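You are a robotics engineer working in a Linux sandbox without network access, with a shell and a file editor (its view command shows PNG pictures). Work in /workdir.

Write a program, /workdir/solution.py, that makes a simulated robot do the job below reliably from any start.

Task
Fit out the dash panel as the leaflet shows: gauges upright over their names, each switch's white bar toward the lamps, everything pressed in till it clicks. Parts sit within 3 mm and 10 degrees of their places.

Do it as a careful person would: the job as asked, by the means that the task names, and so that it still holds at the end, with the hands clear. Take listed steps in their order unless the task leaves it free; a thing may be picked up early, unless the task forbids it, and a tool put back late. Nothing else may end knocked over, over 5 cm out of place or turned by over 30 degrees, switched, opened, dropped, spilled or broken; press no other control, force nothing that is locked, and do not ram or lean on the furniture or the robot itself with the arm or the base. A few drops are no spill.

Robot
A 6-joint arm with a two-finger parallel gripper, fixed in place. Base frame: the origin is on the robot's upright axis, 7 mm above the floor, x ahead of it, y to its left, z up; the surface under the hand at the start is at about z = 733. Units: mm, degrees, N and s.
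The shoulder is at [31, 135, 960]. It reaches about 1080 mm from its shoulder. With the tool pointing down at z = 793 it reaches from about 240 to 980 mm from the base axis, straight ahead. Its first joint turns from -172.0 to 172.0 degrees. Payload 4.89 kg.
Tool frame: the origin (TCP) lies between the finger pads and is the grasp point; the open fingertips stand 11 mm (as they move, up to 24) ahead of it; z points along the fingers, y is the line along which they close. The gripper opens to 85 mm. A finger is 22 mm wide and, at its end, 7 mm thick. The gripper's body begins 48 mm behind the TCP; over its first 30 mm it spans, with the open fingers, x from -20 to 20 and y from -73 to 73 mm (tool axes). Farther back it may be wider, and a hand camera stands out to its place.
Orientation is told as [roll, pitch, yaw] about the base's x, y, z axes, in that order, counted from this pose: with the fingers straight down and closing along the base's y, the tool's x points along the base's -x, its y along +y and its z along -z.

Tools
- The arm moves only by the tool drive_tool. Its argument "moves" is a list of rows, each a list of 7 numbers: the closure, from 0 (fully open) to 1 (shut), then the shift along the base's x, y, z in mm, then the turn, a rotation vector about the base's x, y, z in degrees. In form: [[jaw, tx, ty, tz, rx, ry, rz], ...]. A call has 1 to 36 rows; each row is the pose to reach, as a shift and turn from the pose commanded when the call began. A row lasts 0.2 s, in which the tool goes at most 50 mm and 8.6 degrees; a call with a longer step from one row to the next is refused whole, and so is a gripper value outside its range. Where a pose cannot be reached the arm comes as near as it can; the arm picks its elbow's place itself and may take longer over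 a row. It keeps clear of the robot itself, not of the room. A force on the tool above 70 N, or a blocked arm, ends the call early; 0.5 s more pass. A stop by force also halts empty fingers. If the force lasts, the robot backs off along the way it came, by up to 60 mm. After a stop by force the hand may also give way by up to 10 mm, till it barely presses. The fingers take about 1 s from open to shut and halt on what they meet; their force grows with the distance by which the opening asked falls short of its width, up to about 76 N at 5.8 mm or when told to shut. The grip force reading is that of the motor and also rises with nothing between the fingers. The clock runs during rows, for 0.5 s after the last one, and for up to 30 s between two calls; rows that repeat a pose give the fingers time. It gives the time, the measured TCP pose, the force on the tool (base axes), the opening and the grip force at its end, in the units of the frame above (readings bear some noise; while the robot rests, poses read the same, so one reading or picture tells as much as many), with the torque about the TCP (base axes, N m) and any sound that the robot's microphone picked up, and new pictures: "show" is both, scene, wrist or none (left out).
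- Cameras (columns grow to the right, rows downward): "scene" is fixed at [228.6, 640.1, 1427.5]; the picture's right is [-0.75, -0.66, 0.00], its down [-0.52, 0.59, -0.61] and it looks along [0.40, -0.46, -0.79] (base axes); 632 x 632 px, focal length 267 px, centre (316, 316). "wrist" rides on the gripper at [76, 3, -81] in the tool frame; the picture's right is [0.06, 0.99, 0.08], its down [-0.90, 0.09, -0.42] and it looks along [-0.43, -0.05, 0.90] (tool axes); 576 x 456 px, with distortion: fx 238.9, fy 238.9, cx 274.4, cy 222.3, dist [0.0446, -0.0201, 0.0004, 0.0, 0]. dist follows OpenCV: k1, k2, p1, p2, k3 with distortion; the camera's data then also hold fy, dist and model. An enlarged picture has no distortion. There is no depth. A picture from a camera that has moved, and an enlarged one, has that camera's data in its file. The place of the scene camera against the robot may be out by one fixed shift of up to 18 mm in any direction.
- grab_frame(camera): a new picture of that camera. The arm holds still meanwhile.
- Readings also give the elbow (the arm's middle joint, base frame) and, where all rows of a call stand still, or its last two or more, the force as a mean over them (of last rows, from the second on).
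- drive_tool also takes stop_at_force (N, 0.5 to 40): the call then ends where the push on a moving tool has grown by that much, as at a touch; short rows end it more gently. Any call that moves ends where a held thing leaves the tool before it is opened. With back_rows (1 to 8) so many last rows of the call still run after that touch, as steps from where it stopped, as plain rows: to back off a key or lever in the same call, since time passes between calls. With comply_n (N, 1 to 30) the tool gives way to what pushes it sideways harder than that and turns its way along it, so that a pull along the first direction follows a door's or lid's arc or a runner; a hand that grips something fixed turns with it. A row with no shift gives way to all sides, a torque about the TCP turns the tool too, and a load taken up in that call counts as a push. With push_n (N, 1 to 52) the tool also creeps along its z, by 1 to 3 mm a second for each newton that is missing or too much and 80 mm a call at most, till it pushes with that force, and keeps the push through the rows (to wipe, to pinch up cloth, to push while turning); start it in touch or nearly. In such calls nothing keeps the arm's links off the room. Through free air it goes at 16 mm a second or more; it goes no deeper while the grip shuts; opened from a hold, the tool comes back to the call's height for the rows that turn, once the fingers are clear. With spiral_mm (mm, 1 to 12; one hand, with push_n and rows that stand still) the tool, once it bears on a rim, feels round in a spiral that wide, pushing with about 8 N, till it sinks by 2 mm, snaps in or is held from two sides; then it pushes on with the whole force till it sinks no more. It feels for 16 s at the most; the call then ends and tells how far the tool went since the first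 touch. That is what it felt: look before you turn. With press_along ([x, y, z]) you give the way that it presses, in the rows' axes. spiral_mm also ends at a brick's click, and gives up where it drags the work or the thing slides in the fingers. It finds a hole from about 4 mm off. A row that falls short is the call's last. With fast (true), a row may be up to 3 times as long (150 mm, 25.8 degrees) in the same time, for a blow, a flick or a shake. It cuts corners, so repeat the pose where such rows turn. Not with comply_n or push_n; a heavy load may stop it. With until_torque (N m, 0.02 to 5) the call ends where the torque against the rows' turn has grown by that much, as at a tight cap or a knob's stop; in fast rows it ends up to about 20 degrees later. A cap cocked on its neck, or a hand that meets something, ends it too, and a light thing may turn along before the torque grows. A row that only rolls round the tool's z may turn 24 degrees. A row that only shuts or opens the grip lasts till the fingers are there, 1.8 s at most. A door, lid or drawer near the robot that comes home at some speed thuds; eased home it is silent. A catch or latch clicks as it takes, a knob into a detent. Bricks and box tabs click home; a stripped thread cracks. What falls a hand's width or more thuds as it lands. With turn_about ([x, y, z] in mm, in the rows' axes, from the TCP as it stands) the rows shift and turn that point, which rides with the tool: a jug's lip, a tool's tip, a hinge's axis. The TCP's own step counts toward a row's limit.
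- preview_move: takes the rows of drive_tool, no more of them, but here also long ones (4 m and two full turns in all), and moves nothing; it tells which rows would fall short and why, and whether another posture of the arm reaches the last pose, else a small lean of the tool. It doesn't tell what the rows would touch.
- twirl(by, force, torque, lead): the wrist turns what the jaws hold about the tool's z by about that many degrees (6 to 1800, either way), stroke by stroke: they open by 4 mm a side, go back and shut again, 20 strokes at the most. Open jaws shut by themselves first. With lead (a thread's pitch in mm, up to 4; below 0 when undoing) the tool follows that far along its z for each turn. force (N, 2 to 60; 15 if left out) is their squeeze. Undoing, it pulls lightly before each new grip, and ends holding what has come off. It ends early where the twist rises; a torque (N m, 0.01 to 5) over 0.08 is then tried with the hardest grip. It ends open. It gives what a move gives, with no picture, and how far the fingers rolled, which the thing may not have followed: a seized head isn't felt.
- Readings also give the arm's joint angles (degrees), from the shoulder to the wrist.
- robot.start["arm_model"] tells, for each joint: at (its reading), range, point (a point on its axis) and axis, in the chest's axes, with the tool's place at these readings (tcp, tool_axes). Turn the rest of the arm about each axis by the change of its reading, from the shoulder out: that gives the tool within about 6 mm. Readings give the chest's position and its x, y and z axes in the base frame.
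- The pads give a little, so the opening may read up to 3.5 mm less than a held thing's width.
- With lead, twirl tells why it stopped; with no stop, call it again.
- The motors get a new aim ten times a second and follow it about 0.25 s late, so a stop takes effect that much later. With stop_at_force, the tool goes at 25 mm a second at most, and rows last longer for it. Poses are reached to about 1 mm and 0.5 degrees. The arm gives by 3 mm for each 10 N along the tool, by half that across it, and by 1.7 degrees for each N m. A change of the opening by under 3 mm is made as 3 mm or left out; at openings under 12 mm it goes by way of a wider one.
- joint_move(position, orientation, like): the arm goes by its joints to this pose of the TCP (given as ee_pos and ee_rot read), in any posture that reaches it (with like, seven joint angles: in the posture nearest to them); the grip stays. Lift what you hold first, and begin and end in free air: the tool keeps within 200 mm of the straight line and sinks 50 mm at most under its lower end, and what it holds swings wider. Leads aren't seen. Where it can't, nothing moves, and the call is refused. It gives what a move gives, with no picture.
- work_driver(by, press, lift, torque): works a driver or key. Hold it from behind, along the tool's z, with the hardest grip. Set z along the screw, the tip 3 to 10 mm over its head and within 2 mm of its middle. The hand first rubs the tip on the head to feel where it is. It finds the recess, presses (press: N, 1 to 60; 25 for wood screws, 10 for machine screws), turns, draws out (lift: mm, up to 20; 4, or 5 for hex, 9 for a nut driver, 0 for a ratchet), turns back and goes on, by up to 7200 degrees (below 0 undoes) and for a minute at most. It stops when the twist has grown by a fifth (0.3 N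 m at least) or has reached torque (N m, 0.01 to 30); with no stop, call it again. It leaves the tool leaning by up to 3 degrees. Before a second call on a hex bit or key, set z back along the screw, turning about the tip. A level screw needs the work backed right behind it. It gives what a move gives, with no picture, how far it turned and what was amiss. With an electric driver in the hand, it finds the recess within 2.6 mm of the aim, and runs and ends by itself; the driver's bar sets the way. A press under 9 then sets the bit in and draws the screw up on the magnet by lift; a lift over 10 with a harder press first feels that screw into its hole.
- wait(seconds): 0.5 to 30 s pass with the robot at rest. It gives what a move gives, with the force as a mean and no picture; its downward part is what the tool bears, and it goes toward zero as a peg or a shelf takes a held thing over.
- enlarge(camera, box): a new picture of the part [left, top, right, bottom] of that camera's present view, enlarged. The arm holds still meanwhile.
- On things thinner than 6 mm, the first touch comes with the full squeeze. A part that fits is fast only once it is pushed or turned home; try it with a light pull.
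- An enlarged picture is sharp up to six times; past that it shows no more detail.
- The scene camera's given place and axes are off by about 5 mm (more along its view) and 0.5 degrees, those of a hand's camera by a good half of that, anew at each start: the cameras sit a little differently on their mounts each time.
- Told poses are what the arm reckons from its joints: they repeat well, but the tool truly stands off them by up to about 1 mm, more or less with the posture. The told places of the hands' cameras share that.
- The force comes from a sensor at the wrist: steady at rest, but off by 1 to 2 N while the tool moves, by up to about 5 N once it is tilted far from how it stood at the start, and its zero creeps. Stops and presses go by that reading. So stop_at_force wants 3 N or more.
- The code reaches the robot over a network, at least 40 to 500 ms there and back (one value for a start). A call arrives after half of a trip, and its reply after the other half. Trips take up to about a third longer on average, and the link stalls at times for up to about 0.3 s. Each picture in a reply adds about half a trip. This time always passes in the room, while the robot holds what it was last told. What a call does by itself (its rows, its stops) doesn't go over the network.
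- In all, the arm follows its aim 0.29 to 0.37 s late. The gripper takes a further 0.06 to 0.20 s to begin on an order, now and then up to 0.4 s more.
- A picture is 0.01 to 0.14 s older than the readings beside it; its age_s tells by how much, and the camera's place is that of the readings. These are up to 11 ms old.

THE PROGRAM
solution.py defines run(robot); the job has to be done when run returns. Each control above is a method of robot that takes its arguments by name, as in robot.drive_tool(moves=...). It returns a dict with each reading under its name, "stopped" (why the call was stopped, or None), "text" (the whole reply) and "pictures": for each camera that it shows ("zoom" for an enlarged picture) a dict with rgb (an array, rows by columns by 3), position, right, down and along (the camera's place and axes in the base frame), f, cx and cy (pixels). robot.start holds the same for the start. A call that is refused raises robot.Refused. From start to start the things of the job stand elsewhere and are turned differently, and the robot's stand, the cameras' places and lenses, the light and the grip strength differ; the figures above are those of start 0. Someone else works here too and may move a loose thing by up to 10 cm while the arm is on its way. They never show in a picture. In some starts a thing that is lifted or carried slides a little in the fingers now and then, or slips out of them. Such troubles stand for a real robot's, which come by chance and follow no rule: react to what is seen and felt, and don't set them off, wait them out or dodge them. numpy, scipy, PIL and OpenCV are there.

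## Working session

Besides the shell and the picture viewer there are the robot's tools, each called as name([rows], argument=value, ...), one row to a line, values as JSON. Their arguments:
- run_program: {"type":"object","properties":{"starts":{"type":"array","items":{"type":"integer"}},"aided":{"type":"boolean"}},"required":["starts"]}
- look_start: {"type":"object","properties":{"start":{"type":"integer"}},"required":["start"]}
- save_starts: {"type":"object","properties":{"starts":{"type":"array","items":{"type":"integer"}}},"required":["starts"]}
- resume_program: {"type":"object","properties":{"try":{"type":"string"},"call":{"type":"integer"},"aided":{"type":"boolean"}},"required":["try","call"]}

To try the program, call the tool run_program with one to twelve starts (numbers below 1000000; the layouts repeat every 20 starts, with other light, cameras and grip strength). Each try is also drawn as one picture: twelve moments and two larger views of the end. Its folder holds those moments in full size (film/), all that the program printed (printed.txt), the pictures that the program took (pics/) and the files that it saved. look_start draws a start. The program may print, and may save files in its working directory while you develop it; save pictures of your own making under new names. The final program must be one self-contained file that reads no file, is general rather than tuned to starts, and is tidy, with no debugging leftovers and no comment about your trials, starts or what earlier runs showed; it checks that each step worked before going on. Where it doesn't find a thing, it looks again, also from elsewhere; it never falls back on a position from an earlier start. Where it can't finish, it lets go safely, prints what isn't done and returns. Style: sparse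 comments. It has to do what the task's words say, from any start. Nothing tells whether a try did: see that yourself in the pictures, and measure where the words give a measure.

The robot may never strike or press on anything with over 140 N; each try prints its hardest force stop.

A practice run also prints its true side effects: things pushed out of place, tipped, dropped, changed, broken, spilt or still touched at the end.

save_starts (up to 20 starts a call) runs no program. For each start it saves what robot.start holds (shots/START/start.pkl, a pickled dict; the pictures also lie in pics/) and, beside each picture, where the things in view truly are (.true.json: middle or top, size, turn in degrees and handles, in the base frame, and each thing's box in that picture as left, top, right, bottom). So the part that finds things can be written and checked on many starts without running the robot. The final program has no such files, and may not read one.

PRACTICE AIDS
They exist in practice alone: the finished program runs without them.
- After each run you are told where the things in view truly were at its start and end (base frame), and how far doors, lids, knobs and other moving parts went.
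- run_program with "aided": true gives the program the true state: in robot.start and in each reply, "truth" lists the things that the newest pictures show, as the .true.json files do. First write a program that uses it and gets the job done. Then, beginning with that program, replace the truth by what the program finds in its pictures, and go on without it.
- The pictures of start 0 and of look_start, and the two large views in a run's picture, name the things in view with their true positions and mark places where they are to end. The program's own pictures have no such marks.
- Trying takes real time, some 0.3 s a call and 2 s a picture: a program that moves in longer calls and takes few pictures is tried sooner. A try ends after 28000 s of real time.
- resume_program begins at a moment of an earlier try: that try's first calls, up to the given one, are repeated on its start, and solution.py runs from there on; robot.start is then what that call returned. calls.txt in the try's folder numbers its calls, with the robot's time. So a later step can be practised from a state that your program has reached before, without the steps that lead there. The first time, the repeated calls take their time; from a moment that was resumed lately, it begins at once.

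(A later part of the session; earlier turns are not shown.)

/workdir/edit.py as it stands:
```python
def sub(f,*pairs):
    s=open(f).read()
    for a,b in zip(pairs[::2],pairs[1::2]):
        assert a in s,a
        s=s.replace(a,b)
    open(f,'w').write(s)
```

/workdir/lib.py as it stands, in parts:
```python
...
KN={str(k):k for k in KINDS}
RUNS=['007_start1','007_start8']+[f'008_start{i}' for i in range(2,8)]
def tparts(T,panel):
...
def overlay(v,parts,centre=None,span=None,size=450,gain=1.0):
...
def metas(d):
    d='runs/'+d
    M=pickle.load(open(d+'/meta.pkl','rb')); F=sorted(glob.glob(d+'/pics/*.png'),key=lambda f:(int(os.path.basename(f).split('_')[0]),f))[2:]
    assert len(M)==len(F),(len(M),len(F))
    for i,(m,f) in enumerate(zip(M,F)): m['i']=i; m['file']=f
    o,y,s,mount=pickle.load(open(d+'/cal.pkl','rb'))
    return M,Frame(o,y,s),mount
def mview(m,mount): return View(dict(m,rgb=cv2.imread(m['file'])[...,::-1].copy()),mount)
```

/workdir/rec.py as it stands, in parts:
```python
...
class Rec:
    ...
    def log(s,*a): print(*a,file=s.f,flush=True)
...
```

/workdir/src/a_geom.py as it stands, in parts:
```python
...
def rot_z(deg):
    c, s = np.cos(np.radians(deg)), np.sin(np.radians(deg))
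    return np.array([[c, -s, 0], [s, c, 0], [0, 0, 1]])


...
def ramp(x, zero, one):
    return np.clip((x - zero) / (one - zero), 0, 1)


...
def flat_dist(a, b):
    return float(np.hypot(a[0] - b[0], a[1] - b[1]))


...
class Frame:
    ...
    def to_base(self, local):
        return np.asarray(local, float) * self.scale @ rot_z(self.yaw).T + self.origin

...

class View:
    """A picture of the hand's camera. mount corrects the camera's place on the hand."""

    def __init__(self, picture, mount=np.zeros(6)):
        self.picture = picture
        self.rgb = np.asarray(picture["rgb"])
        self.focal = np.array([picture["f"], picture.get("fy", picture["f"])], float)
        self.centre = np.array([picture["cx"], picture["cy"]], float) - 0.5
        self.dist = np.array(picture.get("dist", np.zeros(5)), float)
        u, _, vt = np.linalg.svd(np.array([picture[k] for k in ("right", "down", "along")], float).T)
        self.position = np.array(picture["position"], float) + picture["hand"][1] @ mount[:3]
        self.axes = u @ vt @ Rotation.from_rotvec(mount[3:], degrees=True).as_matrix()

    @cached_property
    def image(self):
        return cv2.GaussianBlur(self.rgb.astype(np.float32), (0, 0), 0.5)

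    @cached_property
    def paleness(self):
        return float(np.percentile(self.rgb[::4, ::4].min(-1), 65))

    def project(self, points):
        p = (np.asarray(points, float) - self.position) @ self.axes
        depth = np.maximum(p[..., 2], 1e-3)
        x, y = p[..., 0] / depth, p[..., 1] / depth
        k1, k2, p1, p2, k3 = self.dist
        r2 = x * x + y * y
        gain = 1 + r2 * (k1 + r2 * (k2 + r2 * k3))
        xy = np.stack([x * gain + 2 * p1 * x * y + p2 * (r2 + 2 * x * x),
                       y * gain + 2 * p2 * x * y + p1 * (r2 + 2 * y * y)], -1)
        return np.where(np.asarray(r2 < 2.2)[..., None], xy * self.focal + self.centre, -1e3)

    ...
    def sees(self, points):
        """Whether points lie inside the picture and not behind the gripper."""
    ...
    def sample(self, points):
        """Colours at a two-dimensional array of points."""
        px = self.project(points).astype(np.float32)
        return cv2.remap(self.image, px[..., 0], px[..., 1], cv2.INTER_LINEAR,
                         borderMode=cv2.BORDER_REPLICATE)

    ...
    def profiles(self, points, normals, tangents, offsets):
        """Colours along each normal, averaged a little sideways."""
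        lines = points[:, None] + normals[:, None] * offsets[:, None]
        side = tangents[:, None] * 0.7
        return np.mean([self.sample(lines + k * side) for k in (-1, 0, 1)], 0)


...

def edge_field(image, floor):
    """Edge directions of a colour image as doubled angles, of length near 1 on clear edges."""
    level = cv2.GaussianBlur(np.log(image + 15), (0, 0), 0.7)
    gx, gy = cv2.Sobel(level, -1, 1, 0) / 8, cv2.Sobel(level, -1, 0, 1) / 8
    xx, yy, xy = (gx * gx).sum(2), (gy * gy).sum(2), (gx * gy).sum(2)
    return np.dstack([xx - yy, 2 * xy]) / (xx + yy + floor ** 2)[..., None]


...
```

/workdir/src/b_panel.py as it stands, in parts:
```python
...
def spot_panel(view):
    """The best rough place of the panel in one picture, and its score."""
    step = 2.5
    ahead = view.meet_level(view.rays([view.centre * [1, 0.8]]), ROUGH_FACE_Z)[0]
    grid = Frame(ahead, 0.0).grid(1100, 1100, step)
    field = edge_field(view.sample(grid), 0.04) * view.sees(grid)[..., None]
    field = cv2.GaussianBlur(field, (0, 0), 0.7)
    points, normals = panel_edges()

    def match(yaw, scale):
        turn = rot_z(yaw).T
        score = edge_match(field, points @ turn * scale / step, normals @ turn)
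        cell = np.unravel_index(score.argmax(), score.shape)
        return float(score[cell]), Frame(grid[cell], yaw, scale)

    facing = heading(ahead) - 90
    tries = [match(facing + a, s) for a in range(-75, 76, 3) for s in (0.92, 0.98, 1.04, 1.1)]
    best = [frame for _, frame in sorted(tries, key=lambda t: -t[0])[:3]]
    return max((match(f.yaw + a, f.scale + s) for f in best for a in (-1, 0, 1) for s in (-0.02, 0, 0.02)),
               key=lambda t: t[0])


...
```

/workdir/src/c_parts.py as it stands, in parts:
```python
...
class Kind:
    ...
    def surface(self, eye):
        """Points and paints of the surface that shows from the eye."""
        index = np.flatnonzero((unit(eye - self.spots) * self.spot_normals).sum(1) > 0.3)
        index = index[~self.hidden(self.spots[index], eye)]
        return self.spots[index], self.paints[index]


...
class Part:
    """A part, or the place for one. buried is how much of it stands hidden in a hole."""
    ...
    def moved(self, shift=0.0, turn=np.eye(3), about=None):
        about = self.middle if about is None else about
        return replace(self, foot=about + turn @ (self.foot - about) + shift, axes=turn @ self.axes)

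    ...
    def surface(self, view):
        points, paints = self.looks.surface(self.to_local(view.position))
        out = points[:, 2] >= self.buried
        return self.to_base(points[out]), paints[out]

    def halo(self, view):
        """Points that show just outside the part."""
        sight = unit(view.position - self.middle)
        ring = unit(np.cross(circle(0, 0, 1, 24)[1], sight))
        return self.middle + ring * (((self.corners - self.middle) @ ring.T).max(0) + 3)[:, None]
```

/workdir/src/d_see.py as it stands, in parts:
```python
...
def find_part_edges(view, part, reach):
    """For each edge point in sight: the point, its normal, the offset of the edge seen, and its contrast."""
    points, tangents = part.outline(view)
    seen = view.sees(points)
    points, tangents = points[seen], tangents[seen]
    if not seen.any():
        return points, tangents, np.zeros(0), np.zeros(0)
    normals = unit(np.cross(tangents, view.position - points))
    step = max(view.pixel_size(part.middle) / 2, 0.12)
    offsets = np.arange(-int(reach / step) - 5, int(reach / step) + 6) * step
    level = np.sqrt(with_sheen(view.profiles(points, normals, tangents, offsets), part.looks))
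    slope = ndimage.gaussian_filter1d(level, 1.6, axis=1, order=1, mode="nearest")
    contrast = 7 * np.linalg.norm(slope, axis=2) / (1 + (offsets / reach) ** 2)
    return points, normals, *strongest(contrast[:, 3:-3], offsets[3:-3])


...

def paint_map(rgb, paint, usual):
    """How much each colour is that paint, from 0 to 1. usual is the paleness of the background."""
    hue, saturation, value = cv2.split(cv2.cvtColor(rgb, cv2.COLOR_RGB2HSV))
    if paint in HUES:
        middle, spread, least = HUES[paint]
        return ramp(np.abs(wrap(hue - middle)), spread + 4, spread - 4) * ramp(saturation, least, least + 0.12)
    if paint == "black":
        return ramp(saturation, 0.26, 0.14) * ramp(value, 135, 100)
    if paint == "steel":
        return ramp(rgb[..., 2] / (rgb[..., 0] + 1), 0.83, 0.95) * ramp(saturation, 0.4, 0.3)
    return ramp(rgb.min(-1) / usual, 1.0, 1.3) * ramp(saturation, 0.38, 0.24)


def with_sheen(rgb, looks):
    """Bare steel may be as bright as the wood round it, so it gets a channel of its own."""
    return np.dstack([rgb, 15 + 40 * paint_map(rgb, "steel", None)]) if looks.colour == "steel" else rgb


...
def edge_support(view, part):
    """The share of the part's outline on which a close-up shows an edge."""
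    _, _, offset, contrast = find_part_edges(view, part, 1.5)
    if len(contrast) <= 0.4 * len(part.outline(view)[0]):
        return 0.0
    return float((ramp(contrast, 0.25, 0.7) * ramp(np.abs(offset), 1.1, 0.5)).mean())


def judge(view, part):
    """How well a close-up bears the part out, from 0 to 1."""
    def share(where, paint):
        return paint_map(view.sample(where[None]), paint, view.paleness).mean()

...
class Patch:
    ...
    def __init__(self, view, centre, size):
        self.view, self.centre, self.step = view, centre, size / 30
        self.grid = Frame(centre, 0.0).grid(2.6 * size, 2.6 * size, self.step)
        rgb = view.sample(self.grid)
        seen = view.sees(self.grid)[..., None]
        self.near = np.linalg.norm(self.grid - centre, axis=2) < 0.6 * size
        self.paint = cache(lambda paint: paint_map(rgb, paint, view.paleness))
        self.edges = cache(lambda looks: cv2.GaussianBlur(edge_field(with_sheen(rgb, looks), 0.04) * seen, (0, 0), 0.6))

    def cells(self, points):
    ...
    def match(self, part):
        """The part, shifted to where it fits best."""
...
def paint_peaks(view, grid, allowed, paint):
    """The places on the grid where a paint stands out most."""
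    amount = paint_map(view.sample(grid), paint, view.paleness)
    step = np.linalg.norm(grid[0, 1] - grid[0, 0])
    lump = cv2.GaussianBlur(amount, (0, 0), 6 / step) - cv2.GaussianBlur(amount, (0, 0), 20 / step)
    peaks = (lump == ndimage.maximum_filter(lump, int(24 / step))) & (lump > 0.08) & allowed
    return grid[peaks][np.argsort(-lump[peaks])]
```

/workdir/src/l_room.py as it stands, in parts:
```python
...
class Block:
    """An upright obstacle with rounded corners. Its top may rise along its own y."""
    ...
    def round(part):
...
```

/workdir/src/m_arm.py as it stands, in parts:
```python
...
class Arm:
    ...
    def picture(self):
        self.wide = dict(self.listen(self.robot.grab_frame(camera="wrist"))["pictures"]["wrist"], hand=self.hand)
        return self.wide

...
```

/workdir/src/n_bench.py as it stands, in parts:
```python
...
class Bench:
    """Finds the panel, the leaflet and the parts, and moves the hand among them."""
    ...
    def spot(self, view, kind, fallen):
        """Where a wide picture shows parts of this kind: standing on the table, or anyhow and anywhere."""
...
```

View /workdir/runs/020_start19/film.png

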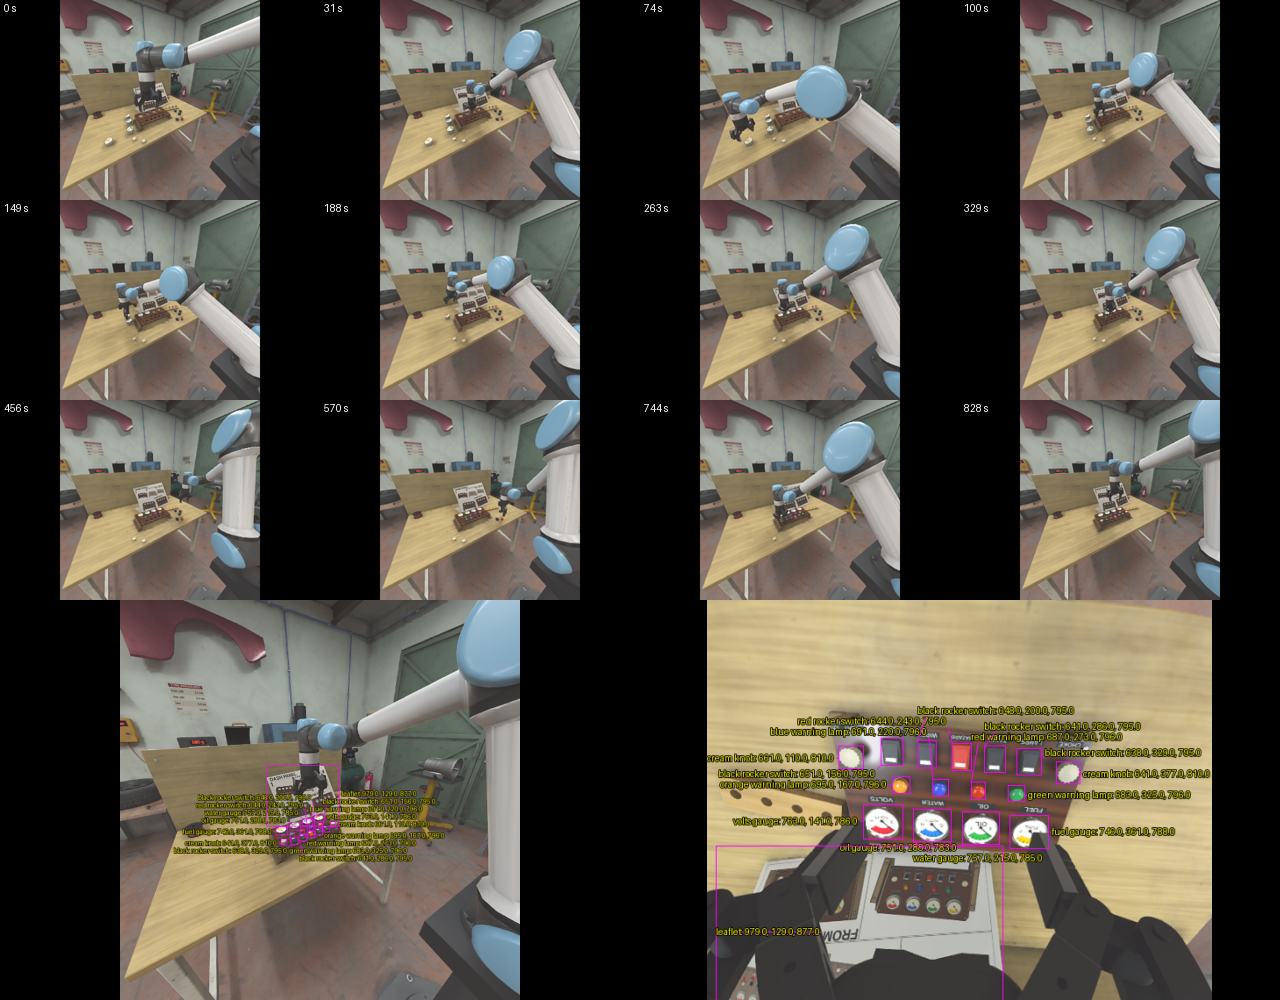

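```bash
cd /workdir && grep -n -B6 -A12 "pick.*False" runs/020_start21/log.txt | grep -v "^[0-9]*-  #" | sed -E 's/ +/ /g' | cut -c1-330; cat > margins.py <<'EOF'
import sys,re,glob,collections,numpy as np
D=collections.defaultdict(list)
for d in sys.argv[1:]:
    for l in open(d+'/log.txt'):
        l=re.sub(' +',' ',l)
        m=re.match(r'= inspect <(\w+) (\w+) .*? s([\d.]+).*-> <\w+ \w+ .*? t(\d+) s([\d.]+)',l)
        tag=d.split('start')[1]
        if m:
            k=m[2] if m[2]!='switch' else m[1]+' switch'
            D['spot',k].append((float(m[3]),tag)); D['ident',k].append((float(m[5]),tag))
        m=re.match(r'= (edge_support|judge) <(\w+) (\w+) .*-> ([\d.]+)',l)
        if m: D[m[1],m[3] if m[3]!='switch' else m[2]+' switch'].append((float(m[4]),tag))
for k in sorted(D): v=sorted(D[k]); print(k,len(v),'med',v[len(v)//2][0],'low',' '.join(f'{a}@{b}' for a,b in v[:5]))
EOF
python margins.py runs/020_*
```

```text
315-= inspect <black switch [636.5 -46.2 763.2] y75 t0 s0.53 | err [-0.5 -1.2 0.2] y81 t0> -> <black switch [637.1 -45.6 763.2] y81 t0 s0.46 | err [ 0.1 -0.6 0.2] y81 t0>
316-= choose_grip <black switch [637.1 -45.6 763.2] y81 t0 s0.46 | err [ 0.1 -0.6 0.2] y81 t0> <black switch [624.1 348. 810.6] y-85 t0 s0.00 | err [-81.9 370. 47.6] y-84 t0> -> [Pose([640.4 -46.1 793.1] y351 l-15), 5.13]
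317-> pick <black switch [637.1 -45.6 763.2] y81 t0 s0.46 Pose([640.4 -46.1 793.1] y351 l-15)
320-= edge_support <black switch [637.2 -45.8 763.2] y81 t0 s0.46 | err [20.2 51.2 0.2] y81 t0> -> 0.04
321:= pick <black switch [637.1 -45.6 763.2] y81 t0 s0.46 | err [20.1 51.4 0.2] y81 t0> Pose([640.4 -46.1 793.1] y351 l-15) -> False
322-STATE 206
323-> find black switch
326-= look_round black switch -> [<black switch [ 691.2 -119.7 763.2] y150 t0 s0.56 | err [0.2 0.3 0.2] y148 t0>, <black switch [ 603.9 -131.6 763.2] y90 t0 s0.54 | err [-1.1 0.4 0.2] y86 t0>, <black switch [713.2 -73.8 763.2] y-135 t0 s0.54 | err [ 0.2 -0.8 0.2] y-133 t0>, <black switch [707.3 -23.4 763.2] y-90 t0 s0.50 | err [
331-= identify <black switch [713.2 -73.8 763.2] y-135 t0 s0.54 | err [ 0.2 -0.8 0.2] y-133 t0> -> <black switch [713.3 -73.3 763.2] y-133 t0 s0.33 | err [ 0.3 -0.3 0.2] y-133 t0>
332-= inspect <black switch [713.2 -73.8 763.2] y-135 t0 s0.54 | err [ 0.2 -0.8 0.2] y-133 t0> -> None
('edge_support', 'black switch') 34 med 0.85 low 0.04@21 0.05@22 0.75@22 0.76@15 0.78@15
('edge_support', 'gauge') 33 med 0.81 low 0.08@18 0.71@17 0.74@22 0.76@16 0.76@19
('edge_support', 'knob') 16 med 0.95 low 0.88@22 0.89@22 0.93@18 0.93@19 0.94@15
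('edge_support', 'lamp') 32 med 0.86 low 0.77@21 0.77@21 0.79@21 0.8@22 0.8@22
('edge_support', 'red switch') 8 med 0.9 low 0.86@21 0.87@15 0.88@23 0.89@22 0.9@16
('ident', 'black switch') 34 med 0.69 low 0.35@16 0.36@16 0.36@21 0.41@16 0.42@21
('ident', 'gauge') 33 med 0.74 low 0.4@16 0.43@15 0.57@19 0.64@17 0.68@18
('ident', 'knob') 16 med 0.83 low 0.74@17 0.75@16 0.78@16 0.78@19 0.79@15
('ident', 'lamp') 32 med 0.81 low 0.72@21 0.75@21 0.76@17 0.76@21 0.77@17
('ident', 'red switch') 8 med 0.82 low 0.77@22 0.77@23 0.79@16 0.79@19 0.82@21
('judge', 'black switch') 32 med 0.48 low 0.34@21 0.35@17 0.36@17 0.37@16 0.37@21
('judge', 'gauge') 82 med 0.72 low 0.0@18 0.0@18 0.05@18 0.05@18 0.05@21
('judge', 'knob') 17 med 0.42 low 0.19@18 0.26@19 0.29@16 0.29@23 0.31@22
('judge', 'lamp') 64 med 0.76 low 0.59@21 0.61@19 0.63@15 0.64@15 0.65@15
('judge', 'red switch') 8 med 0.91 low 0.8@19 0.88@23 0.89@16 0.91@15 0.91@18
('spot', 'black switch') 34 med 0.44 low 0.26@18 0.26@19 0.3@18 0.31@22 0.35@16
('spot', 'gauge') 33 med 0.73 low 0.59@17 0.64@16 0.69@18 0.7@16 0.7@18
('spot', 'knob') 16 med 0.5 low 0.3@22 0.44@18 0.44@19 0.45@18 0.45@19
('spot', 'lamp') 32 med 0.42 low 0.32@15 0.32@16 0.35@17 0.36@22 0.37@19
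('spot', 'red switch') 8 med 0.56 low 0.51@21 0.52@23 0.53@16 0.56@17 0.56@18
```

```bash
cd /workdir && cat > t10.py <<'EOF'
from t5 import *
import re
# show the close-ups with low scores: t10.py what limit runs...
what,limit=sys.argv[1],float(sys.argv[2]); ims=[]
for run in sys.argv[3:]:
    run=run.replace('runs/',''); M,panel,mount=metas(run); pic=0; pics=[]
    for l in open(f'runs/{run}/log.txt'):
        l=re.sub(' +',' ',l)
        if l.startswith(' # pic'): pic=int(l.split()[2]); pics.append(pic)
        elif l.startswith(' #'): pics=[]
        m=re.match(r'= identify .*-> <(\w+ \w+) \[(.*?)\] y(\S+) t(\d+) s([\d.]+)' if what=='ident' else r'= judge <(\w+ \w+) \[(.*?)\] y(\S+) t(\d+).*-> ([\d.]+)',l)
        if m and float(m[5])<limit:
            c=np.array(m[2].split(),float); k=KN[m[1]]
            p=Part(k,c,rot_z(float(m[3])),panel.scale,k.sunk*(what!='ident')); p=p.moved(c-p.middle)
            V=[mview(M[i],mount) for i in ([pic-1,pic] if what=='ident' else pics)]
            if what!='ident': V=[max(V,key=lambda v:v.sees(p.halo(v)).sum())]
            for v in V:
                P,paints=p.surface(v)
                sh={q:(round(float(paint_map(v.sample(P[paints==q][None]),q,v.paleness).mean()),2),np.median(v.sample(P[paints==q][None])[0],0).round()) for q in map(str,set(paints))}
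                print(run,v.picture['i'],k,m[5],f'edge {edge_support(v,p):.2f} pale {v.paleness}',sh,'spilt',paint_map(v.sample(p.halo(v)[None]),k.colour,v.paleness).mean().round(2))
                im=overlay(v,[],c,k.width*2.2,200); cv2.putText(im,f"{run[-2:]}/{v.picture['i']} {m[5]}",(3,14),0,0.5,(0,255,255),1); ims.append(im)
ims=ims[:32]; ims+=[0*ims[0]]*(-len(ims)%8)
cv2.imwrite(f'v/{what}.png',np.vstack([np.hstack(ims[i:i+8]) for i in range(0,len(ims),8)])[...,::-1])
EOF
python t10.py ident 0.44 runs/020_* | sed 's/array//g; s/, dtype=float32//g'; python t10.py judge 0.3 runs/020_* | sed 's/array//g; s/, dtype=float32//g'
```

```text
020_start15 12 yellow gauge 0.43 edge 0.79 pale 108.0 {'yellow': (1.0, ([221., 192.,  55.])), 'white': (1.0, ([221., 222., 218.]))} spilt 0.0
020_start15 13 yellow gauge 0.43 edge 0.73 pale 88.0 {'yellow': (0.0, ([212., 198., 167.])), 'white': (1.0, ([189., 190., 190.]))} spilt 0.0
020_start16 12 yellow gauge 0.40 edge 0.72 pale 85.0 {'yellow': (1.0, ([152., 137.,  59.])), 'white': (1.0, ([150., 163., 156.]))} spilt 0.0
020_start16 13 yellow gauge 0.40 edge 0.71 pale 85.0 {'yellow': (0.0, ([165., 162., 129.])), 'white': (1.0, ([153., 166., 161.]))} spilt 0.0
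020_start16 57 black switch 0.41 edge 0.69 pale 89.0 {'black': (0.91, ([82., 91., 93.])), 'white': (1.0, ([217., 221., 225.]))} spilt 0.59
020_start16 58 black switch 0.41 edge 0.79 pale 92.0 {'black': (0.92, ([64., 71., 72.])), 'white': (1.0, ([172., 186., 181.]))} spilt 0.55
020_start16 72 black switch 0.36 edge 0.71 pale 90.0 {'black': (0.92, ([86., 96., 97.])), 'white': (1.0, ([212., 231., 230.]))} spilt 0.68
020_start16 73 black switch 0.36 edge 0.77 pale 76.0 {'black': (0.92, ([63., 69., 69.])), 'white': (1.0, ([170., 184., 181.]))} spilt 0.66
020_start16 77 black switch 0.35 edge 0.74 pale 90.0 {'black': (0.92, ([86., 95., 96.])), 'white': (1.0, ([228., 233., 238.]))} spilt 0.76
020_start16 78 black switch 0.35 edge 0.90 pale 81.0 {'black': (0.94, ([62., 68., 69.])), 'white': (1.0, ([171., 185., 181.]))} spilt 0.77
020_start21 62 black switch 0.33 edge 0.75 pale 86.0 {'black': (0.92, ([72., 79., 82.])), 'white': (1.0, ([179., 193., 192.]))} spilt 0.82
020_start21 63 black switch 0.33 edge 0.79 pale 77.0 {'black': (0.95, ([54., 57., 59.])), 'white': (1.0, ([162., 174., 172.]))} spilt 0.73
020_start21 64 black switch 0.36 edge 0.71 pale 92.0 {'black': (0.92, ([82., 91., 95.])), 'white': (1.0, ([207., 224., 225.]))} spilt 0.72
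020_start21 65 black switch 0.36 edge 0.81 pale 77.0 {'black': (0.92, ([59., 64., 66.])), 'white': (1.0, ([159., 170., 167.]))} spilt 0.67
020_start21 69 black switch 0.42 edge 0.77 pale 103.0 {'black': (0.93, ([72., 79., 83.])), 'white': (1.0, ([191., 207., 204.]))} spilt 0.51
020_start21 70 black switch 0.42 edge 0.77 pale 83.0 {'black': (0.93, ([52., 56., 58.])), 'white': (1.0, ([146., 158., 157.]))} spilt 0.71
020_start15 51 yellow gauge 0.13 edge 0.45 pale 73.0 {'yellow': (0.1, ([79., 76., 64.])), 'white': (0.83, ([187., 186., 182.]))} spilt 0.0
020_start15 92 yellow gauge 0.13 edge 0.47 pale 70.0 {'yellow': (0.1, ([77., 73., 57.])), 'white': (0.83, ([180., 179., 175.]))} spilt 0.0
020_start16 52 red gauge 0.29 edge 0.64 pale 84.0 {'red': (0.25, ([80., 70., 73.])), 'white': (0.83, ([170., 183., 175.]))} spilt 0.0
020_start16 98 cream knob 0.29 edge 0.97 pale 88.0 {'cream': (0.65, ([124., 135., 122.]))} spilt 0.49
020_start18 55 yellow gauge 0.17 edge 0.60 pale 66.0 {'yellow': (0.1, ([91., 84., 75.])), 'white': (0.82, ([187., 186., 169.]))} spilt 0.01
020_start18 56 red gauge 0.05 edge 0.52 pale 84.0 {'red': (0.0, ([67., 63., 61.])), 'white': (0.75, ([217., 216., 198.]))} spilt 0.0
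020_start18 61 red gauge 0.00 edge 0.00 pale 64.0 {'red': (1.0, ([203.,  63.,  26.])), 'white': (1.0, ([211., 210., 191.]))} spilt 0.0
020_start18 98 yellow gauge 0.18 edge 0.59 pale 67.0 {'yellow': (0.1, ([92., 85., 77.])), 'white': (0.82, ([189., 188., 173.]))} spilt 0.0
020_start18 99 red gauge 0.05 edge 0.51 pale 76.0 {'red': (0.0, ([61., 58., 55.])), 'white': (0.71, ([197., 196., 179.]))} spilt 0.0
020_start18 105 cream knob 0.19 edge 0.94 pale 101.0 {'cream': (0.55, ([147., 142., 122.]))} spilt 0.49
020_start18 108 red gauge 0.00 edge 0.00 pale 61.0 {'red': (1.0, ([194.,  60.,  24.])), 'white': (1.0, ([202., 201., 183.]))} spilt 0.0
020_start19 52 red gauge 0.13 edge 0.56 pale 80.0 {'red': (0.1, ([93., 65., 74.])), 'white': (0.83, ([237., 232., 212.]))} spilt 0.07
020_start19 93 red gauge 0.06 edge 0.57 pale 81.0 {'red': (0.0, ([66., 64., 60.])), 'white': (0.88, ([241., 236., 216.]))} spilt 0.05
020_start19 99 cream knob 0.26 edge 0.98 pale 115.0 {'cream': (0.61, ([174., 167., 145.]))} spilt 0.48
020_start21 51 yellow gauge 0.14 edge 0.50 pale 72.0 {'yellow': (0.1, ([81., 81., 78.])), 'white': (0.77, ([195., 209., 200.]))} spilt 0.0
020_start21 98 yellow gauge 0.05 edge 0.52 pale 66.0 {'yellow': (0.0, ([68., 69., 67.])), 'white': (0.79, ([182., 196., 188.]))} spilt 0.0
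020_start22 51 yellow gauge 0.06 edge 0.58 pale 73.0 {'yellow': (0.0, ([73., 74., 67.])), 'white': (0.79, ([189., 207., 186.]))} spilt 0.04
020_start22 96 yellow gauge 0.06 edge 0.57 pale 76.0 {'yellow': (0.0, ([76., 77., 70.])), 'white': (0.79, ([195., 213., 191.]))} spilt 0.03
020_start23 51 yellow gauge 0.14 edge 0.50 pale 61.0 {'yellow': (0.1, ([77., 74., 66.])), 'white': (0.78, ([159., 162., 146.]))} spilt 0.0
020_start23 52 red gauge 0.05 edge 0.55 pale 71.0 {'red': (0.0, ([57., 55., 53.])), 'white': (0.71, ([181., 185., 166.]))} spilt 0.02
020_start23 93 yellow gauge 0.15 edge 0.50 pale 64.75 {'yellow': (0.1, ([80., 77., 68.])), 'white': (0.78, ([166., 168., 152.]))} spilt 0.0
020_start23 94 red gauge 0.05 edge 0.54 pale 76.0 {'red': (0.0, ([61., 59., 57.])), 'white': (0.71, ([192., 195., 176.]))} spilt 0.01
020_start23 100 cream knob 0.29 edge 0.98 pale 73.0 {'cream': (0.66, ([158., 155., 131.]))} spilt 0.53
```

View /workdir/v/ident.png

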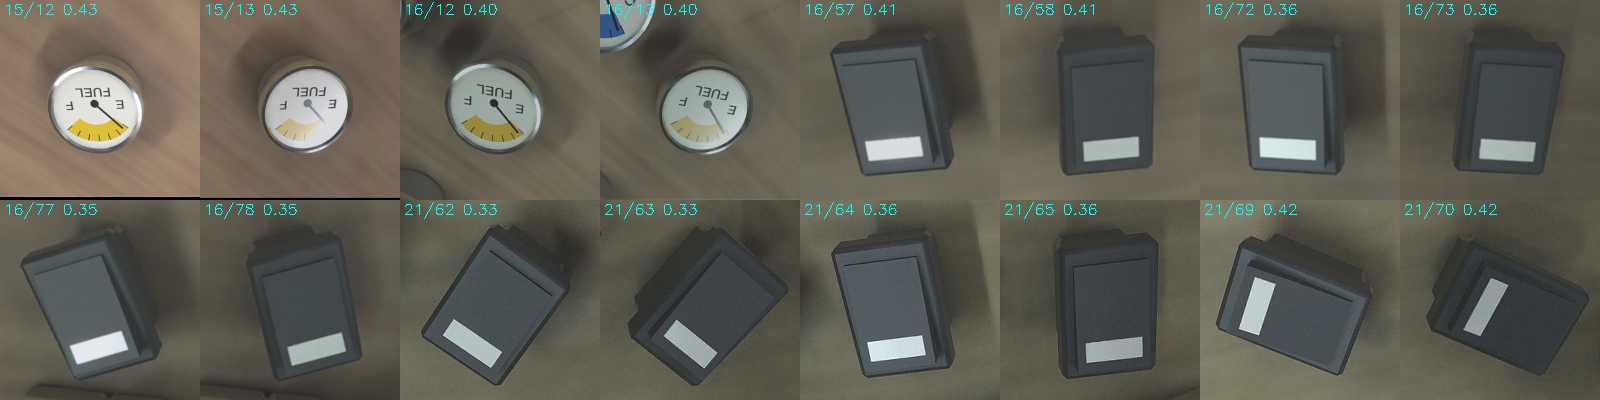

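View /workdir/v/judge.png

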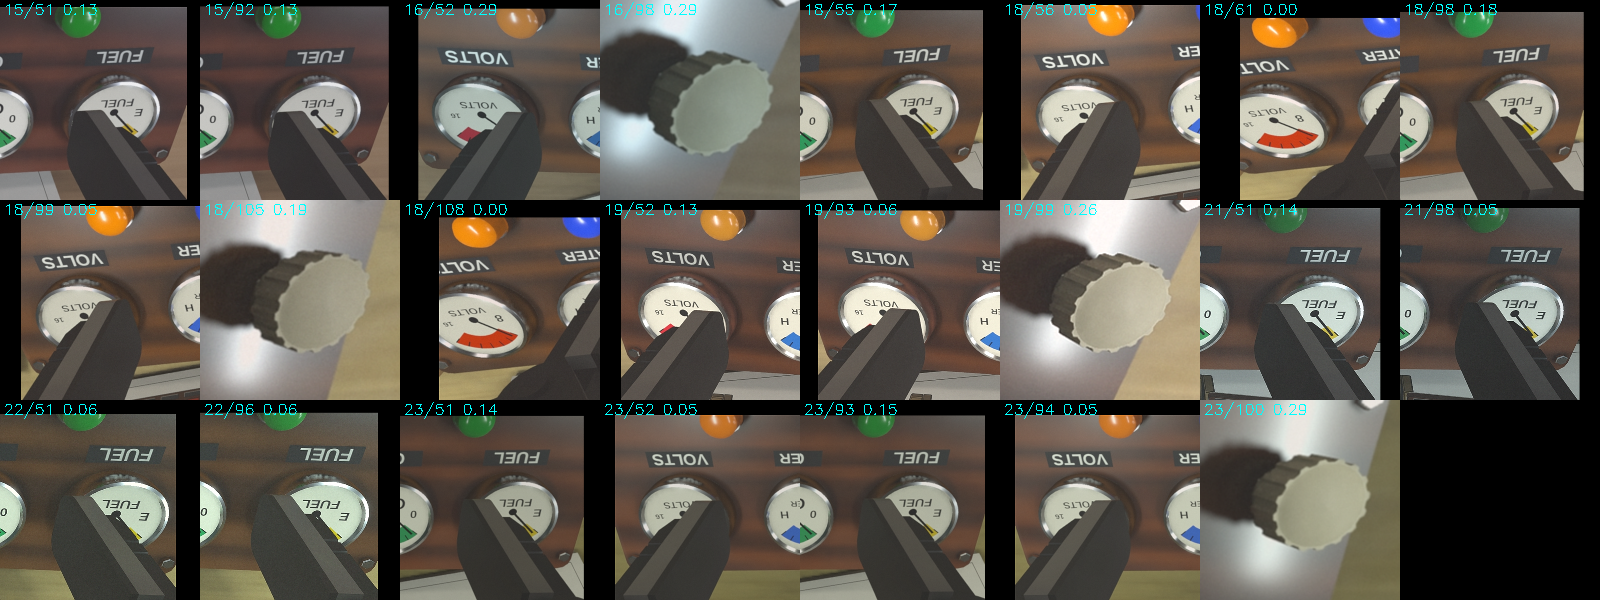

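```bash
cd /workdir && cat > t11.py <<'EOF'
from t5 import *
ALL=RUNS+['013_start0','015_start9','015_start10','016_start11','016_start12','017_start13','017_start14']+[os.path.basename(d) for d in sorted(glob.glob('runs/020_*'))]
def wides(run,n=4):
    M,panel,mount=metas(run)
    W=[m for m in M if m['cam']=='wrist' and ('survey' in m['who'] or 'survey' in m['tag'])][:n] or [m for m in M if m['cam']=='wrist'][7:7+n]
    return [(mview(m,mount),tparts(m['truth'],panel)) for m in W],panel,mount
if __name__=='__main__':
  for run in ALL:
    W,panel,mount=wides(run); S=[];H=[];B=[];Wh=[]
    for v,T in W:
        for p in T:
            if str(p.kind)=='black switch' and v.sees(p.halo(v)).all() and flat_dist(p.foot,v.position)<220:
                P,paints=p.surface(v); S.append(v.sample(P[paints=='black'][None])[0]); H.append(v.sample(p.halo(v)[None])[0]); B.append(np.median(v.image[:300:4,::4].reshape(-1,3),0))
                Wh.append(v.sample(P[paints=='white'][None])[0].min(1)/v.paleness)
    S=np.vstack(S);H=np.vstack(H);B=np.mean(B,0)
    f=lambda c:c[...,2]/(c[...,0]/2+c[...,1]/2+1)
    print(run[4:],'black',np.median(S,0).round(),np.percentile(f(S),[10,50,90]),'halo',np.median(H,0).round(),np.percentile(f(H),[10,50,90]),'bg',B.round(),f(B).round(2),'bar',np.percentile(np.concatenate(Wh),[10,50]))
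EOF
python t11.py
```

```text
start1 black [82. 80. 80.] [0.84 0.97 1.01] halo [142. 124. 108.] [0.78 0.8  0.82] bg [141. 119. 108.] 0.83 bar [1.63 1.83]
start8 black [78. 76. 74.] [0.83 0.94 0.97] halo [119. 103.  81.] [0.7  0.72 0.74] bg [131. 111.  88.] 0.72 bar [1.96 2.21]
start2 black [88. 90. 87.] [0.83 0.98 1.02] halo [132. 127.  95.] [0.71 0.73 0.75] bg [133. 117.  97.] 0.77 bar [1.91 2.22]
start3 black [86. 81. 85.] [0.87 1.   1.07] halo [145. 121. 110.] [0.81 0.82 0.85] bg [136. 111. 102.] 0.82 bar [1.44 2.1 ]
start4 black [84. 83. 75.] [0.77 0.91 0.96] halo [155. 135. 102.] [0.68 0.69 0.71] bg [126. 106.  89.] 0.76 bar [1.97 2.54]
start5 black [68. 74. 71.] [0.85 1.   1.05] halo [107. 107.  83.] [0.74 0.76 0.79] bg [107. 103.  86.] 0.81 bar [1.82 2.01]
start6 black [85. 85. 92.] [0.93 1.05 1.1 ] halo [142. 123. 111.] [0.81 0.83 0.86] bg [149. 129. 123.] 0.88 bar [1.69 1.75]
start7 black [80. 84. 81.] [0.89 1.01 1.05] halo [150. 146. 122.] [0.79 0.81 0.83] bg [136. 125. 110.] 0.84 bar [1.4  1.96]
start0 black [89. 92. 87.] [0.82 0.95 1.  ] halo [126. 119.  94.] [0.74 0.75 0.77] bg [135. 122.  99.] 0.76 bar [1.98 2.22]
start9 black [68. 74. 68.] [0.83 0.94 0.99] halo [135. 133. 105.] [0.74 0.77 0.79] bg [157. 156. 121.] 0.77 bar [1.26 1.62]
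start10 black [78. 79. 79.] [0.86 1.   1.04] halo [116. 111.  83.] [0.7  0.71 0.73] bg [117. 103.  87.] 0.78 bar [2.26 2.33]
start11 black [73. 78. 79.] [0.91 1.03 1.07] halo [135. 125. 108.] [0.82 0.83 0.84] bg [130. 115. 114.] 0.92 bar [1.55 1.77]
start12 black [75. 79. 77.] [0.9  1.   1.04] halo [126. 113.  93.] [0.75 0.77 0.79] bg [131. 114.  97.] 0.79 bar [1.86 1.95]
start13 black [88. 90. 83.] [0.81 0.95 1.01] halo [157. 149. 113.] [0.72 0.74 0.76] bg [156. 142. 119.] 0.79 bar [1.49 1.68]
start14 black [73. 73. 72.] [0.83 0.96 1.  ] halo [125. 116.  85.] [0.68 0.7  0.72] bg [148. 128. 100.] 0.72 bar [1.61 1.75]
start15 black [75. 76. 72.] [0.84 0.94 0.98] halo [117. 102.  84.] [0.75 0.76 0.78] bg [140. 121. 102.] 0.78 bar [1.59 1.79]
start16 black [69. 74. 70.] [0.86 0.98 1.02] halo [100.  95.  77.] [0.76 0.78 0.8 ] bg [115. 109.  90.] 0.8 bar [1.83 1.99]
start17 black [76. 83. 81.] [0.9  1.01 1.05] halo [119. 116.  95.] [0.78 0.8  0.82] bg [127. 121. 108.] 0.87 bar [1.66 1.88]
start18 black [109. 110. 109.] [0.81 0.98 1.02] halo [193. 182. 136.] [0.7  0.72 0.73] bg [190. 178. 135.] 0.73 bar [1.7  1.77]
start19 black [96. 96. 96.] [0.78 0.98 1.04] halo [184. 165. 125.] [0.69 0.71 0.73] bg [194. 174. 134.] 0.72 bar [1.64 1.78]
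start21 black [73. 74. 75.] [0.83 1.01 1.07] halo [119. 110.  87.] [0.73 0.75 0.78] bg [129. 116.  98.] 0.79 bar [1.95 2.15]
start22 black [91. 92. 98.] [0.86 1.03 1.1 ] halo [160. 147. 120.] [0.76 0.78 0.81] bg [132. 119. 113.] 0.89 bar [1.86 2.06]
start23 black [83. 78. 72.] [0.74 0.91 0.97] halo [122. 108.  74.] [0.62 0.64 0.68] bg [146. 124.  99.] 0.73 bar [1.73 1.92]
```

```bash
cd /workdir && cat > t12.py <<'EOF'
from t11 import *
import re
# wide scores of black switches (true / false) and close-up scores
for run in ALL:
    W,panel,mount=wides(run); tr={};fa=[]
    for v,T in W:
        class A: position=v.picture['hand'][0]
        b=Bench(A); b.panel=panel; b.leaflet=Block(panel.to_base([0,300,200]),panel.yaw,500,150)
        for p in b.spot(v,KN['black switch'],False):
            t=[t for t in T if t.kind is p.kind and flat_dist(t.foot,p.foot)<8]
            if t:
                key=tuple(t[0].foot[:2]); tr[key]=max(tr.get(key,0),p.score)
            elif not any(flat_dist(t.foot,p.foot)<30 for t in T): fa.append(p.score)
    out=f'{run[4:]} wide {len(tr)} {np.sort(list(tr.values()))} false {np.sort(fa)[-2:]}'
    if int(run[:3])>=15:
        M,_,_=metas(run); sc={'i':[],'j':[]}; pics=[]
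        for l in open(f'runs/{run}/log.txt'):
            l=re.sub(' +',' ',l)
            if l.startswith(' # pic'): pic=int(l.split()[2]); pics.append(pic)
            elif l.startswith(' #'): pics=[]
            m=re.match(r'= (i)dentify .*-> <black switch \[(.*?)\] y(\S+) t0 .*t0>',l) or re.match(r'= (j)udge <black switch \[(.*?)\] y(\S+) t0',l)
            if m:
                c=np.array(m[2].split(),float); k=KN['black switch']
                p=Part(k,c,rot_z(float(m[3])),panel.scale,k.sunk*(m[1]=='j')); p=p.moved(c-p.middle)
                V=[mview(M[i],mount) for i in ([pic-1,pic] if m[1]=='i' else pics)]
                if m[1]=='j': V=[max(V,key=lambda v:v.sees(p.halo(v)).sum())]
                sc[m[1]].append(np.mean([judge(v,p) for v in V]))
        out+=f" ident {np.sort(sc['i'])[:3]} check {np.sort(sc['j'])[:3]}"
    print(out,flush=True)
EOF
python t12.py > v/before.txt &
cp -r src /tmp/src_before; sleep 5
cat > e1.py <<'EOF'
from edit import sub
sub('src/a_geom.py',"""    def project(self, points):""","""    @cached_property
    def wood_blueness(self):
        return float(np.percentile(blueness(self.image[::4, ::4]), 30))

    def project(self, points):""",
"""class View:
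""","""def blueness(rgb):
    return rgb[..., 2] / (rgb[..., :2].mean(-1) + 1)


class View:
""")
sub('src/d_see.py','''def paint_map(rgb, paint, usual):
    """How much each colour is that paint, from 0 to 1. usual is the paleness of the background."""''','''def paint_map(view, rgb, paint):
    """How much each colour from the view is that paint, from 0 to 1."""''',
"""    if paint == "black":
        return ramp(saturation, 0.26, 0.14) * ramp(value, 135, 100)
    if paint == "steel":
        return ramp(rgb[..., 2] / (rgb[..., 0] + 1), 0.83, 0.95) * ramp(saturation, 0.4, 0.3)
    return ramp(rgb.min(-1) / usual, 1.0, 1.3) * ramp(saturation, 0.38, 0.24)
""","""    if paint in ("white", "cream"):
        return ramp(rgb.min(-1) / view.paleness, 1.0, 1.3) * ramp(saturation, 0.38, 0.24)
    grey = ramp(blueness(rgb) / view.wood_blueness, 1.08, 1.2) * ramp(saturation, 0.4, 0.3)
    return grey if paint == "steel" else grey * ramp(value / max(view.paleness, 100), 1.35, 1.0)
""","def with_sheen(rgb, looks):","def with_sheen(view, rgb, looks):",'paint_map(rgb, "steel", None)','paint_map(view, rgb, "steel")',
"with_sheen(view.profiles(","with_sheen(view, view.profiles(",
"paint_map(view.sample(where[None]), paint, view.paleness)","paint_map(view, view.sample(where[None]), paint)",
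"paint_map(rgb, paint, view.paleness)","paint_map(view, rgb, paint)",
"""        self.edges = cache(lambda looks: cv2.GaussianBlur(edge_field(with_sheen(rgb, looks), 0.04) * seen, (0, 0), 0.6))
""","""        self.edges = cache(lambda looks: blur(edge_field(with_sheen(view, rgb, looks)) * seen, 0.6))
""",
"paint_map(view.sample(grid), paint, view.paleness)","paint_map(view, view.sample(grid), paint)",
"cv2.GaussianBlur(amount, (0, 0), 6 / step) - cv2.GaussianBlur(amount, (0, 0), 20 / step)","blur(amount, 6 / step) - blur(amount, 20 / step)")
sub('src/a_geom.py',"def blueness(rgb):","def blur(image, sigma):\n    return cv2.GaussianBlur(image, (0, 0), sigma)\n\n\ndef blueness(rgb):",
"cv2.GaussianBlur(self.rgb.astype(np.float32), (0, 0), 0.5)","blur(self.rgb.astype(np.float32), 0.5)",
"def edge_field(image, floor):","def edge_field(image):","cv2.GaussianBlur(np.log(image + 15), (0, 0), 0.7)","blur(np.log(image + 15), 0.7)","floor ** 2","0.04 ** 2")
sub('src/b_panel.py',"""    field = edge_field(view.sample(grid), 0.04) * view.sees(grid)[..., None]
    field = cv2.GaussianBlur(field, (0, 0), 0.7)
""","""    field = blur(edge_field(view.sample(grid)) * view.sees(grid)[..., None], 0.7)
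""")
sub('t10.py',"paint_map(v.sample(P[paints==q][None]),q,v.paleness)","paint_map(v,v.sample(P[paints==q][None]),q)","paint_map(v.sample(p.halo(v)[None]),k.colour,v.paleness)","paint_map(v,v.sample(p.halo(v)[None]),k.colour)")
EOF
python e1.py; python t12.py > v/after.txt; wait; paste -d'\n' v/before.txt v/after.txt | sed 's/0\././g'
```

```text
start1 wide 4 [.52 .52 .54 .58] false [.03 .11]
start1 wide 4 [.51 .55 .56 .57] false [.08 .1 ]
start8 wide 4 [.48 .6  .62 .64] false [.03 .03]
start8 wide 4 [.49 .61 .62 .68] false [.04 .04]
start2 wide 4 [.44 .54 .55 .6 ] false [.11 .13]
start2 wide 4 [.44 .53 .53 .59] false [.09 .1 ]
start3 wide 4 [.42 .44 .51 .6 ] false [.03 .05]
start3 wide 4 [.42 .5  .54 .58] false [.09 .09]
start4 wide 4 [.39 .57 .57 .61] false [.09 .09]
start4 wide 4 [.41 .58 .61 .62] false [.07 .09]
start5 wide 4 [.43 .45 .45 .46] false [.11 .12]
start5 wide 4 [.49 .51 .52 .58] false [.07 .1 ]
start6 wide 4 [.51 .53 .54 .55] false [.04 .11]
start6 wide 4 [.53 .54 .56 .57] false [.03 .04]
start7 wide 4 [.42 .47 .47 .58] false [.06 .09]
start7 wide 4 [.46 .48 .51 .56] false [.08 .1 ]
start0 wide 4 [.45 .51 .55 .55] false [.08 .11]
start0 wide 4 [.44 .52 .56 .56] false [.08 .11]
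start9 wide 4 [.37 .46 .48 .49] false [.1 .1] ident [.57 .68 .7 ] check [.38 .5  .56]
start9 wide 4 [.42 .47 .47 .49] false [.05 .06] ident [.7  .72 .72] check [.44 .54 .6 ]
start10 wide 4 [.47 .56 .61 .64] false [.06 .11] ident [.7  .72 .75] check [.5  .6  .65]
start10 wide 4 [.48 .56 .61 .64] false [.05 .06] ident [.72 .73 .76] check [.49 .5  .66]
start11 wide 4 [.51 .55 .55 .65] false [.04 .06] ident [.53 .56 .56] check [.36 .4  .43]
start11 wide 4 [.49 .55 .58 .66] false [.03 .1 ] ident [.69 .7  .74] check [.48 .53 .54]
start12 wide 4 [.51 .52 .53 .56] false [.06 .12] ident [.68 .72 .75] check [.33 .33 .34]
start12 wide 4 [.5  .5  .54 .56] false [.08 .11] ident [.69 .72 .75] check [.4  .4  .41]
start13 wide 4 [.49 .54 .55 .58] false [.07 .09] ident [.67 .71 .72] check [.43 .44 .47]
start13 wide 4 [.51 .54 .55 .58] false [.07 .07] ident [.75 .76 .76] check [.47 .49 .54]
start14 wide 4 [.51 .52 .53 .56] false [.11 .15] ident [.14 .15 .71] check [.47 .47 .48]
start14 wide 4 [.51 .54 .54 .56] false [.12 .14] ident [.13 .15 .72] check [.42 .43 .43]
start15 wide 4 [.46 .5  .53 .57] false [.08 .08] ident [.69 .69 .7 ] check [.39 .43 .45]
start15 wide 4 [.46 .49 .51 .56] false [.07 .09] ident [.69 .7  .75] check [.45 .54 .55]
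start16 wide 4 [.35 .44 .47 .48] false [.09 .1 ] ident [.35 .36 .41] check [.37 .42 .43]
start16 wide 4 [.45 .49 .5  .58] false [.08 .09] ident [.7  .7  .75] check [.5  .59 .62]
start17 wide 4 [.46 .46 .49 .51] false [.1  .13] ident [.58 .62 .65] check [.36 .36 .41]
start17 wide 4 [.51 .52 .57 .66] false [.07 .07] ident [.73 .73 .76] check [.44 .48 .59]
start18 wide 4 [.28 .37 .46 .63] false [.04 .05] ident [.68 .69 .73] check [.49 .64 .65]
start18 wide 4 [.52 .55 .56 .65] false [.09 .1 ] ident [.71 .73 .76] check [.41 .52 .56]
start19 wide 4 [.4  .44 .53 .61] false [.11 .12] ident [.7  .71 .73] check [.43 .59 .65]
start19 wide 4 [.51 .53 .56 .62] false [.09 .11] ident [.74 .74 .75] check [.38 .52 .59]
start21 wide 4 [.48 .51 .54 .54] false [.09 .15] ident [.33 .36 .41] check [.34 .37 .4 ]
start21 wide 4 [.46 .52 .55 .56] false [.08 .14] ident [.7  .72 .72] check [.47 .59 .59]
start22 wide 4 [.39 .49 .56 .57] false [.06 .06] ident [.7  .72 .72] check [.4  .47 .53]
start22 wide 4 [.42 .52 .56 .59] false [.13 .15] ident [.69 .72 .73] check [.4  .54 .56]
start23 wide 4 [.42 .47 .5  .52] false [.05 .07] ident [.72 .73 .76] check [.46 .55 .58]
start23 wide 4 [.45 .47 .49 .54] false [.08 .11] ident [.68 .73 .78] check [.39 .45 .49]
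```

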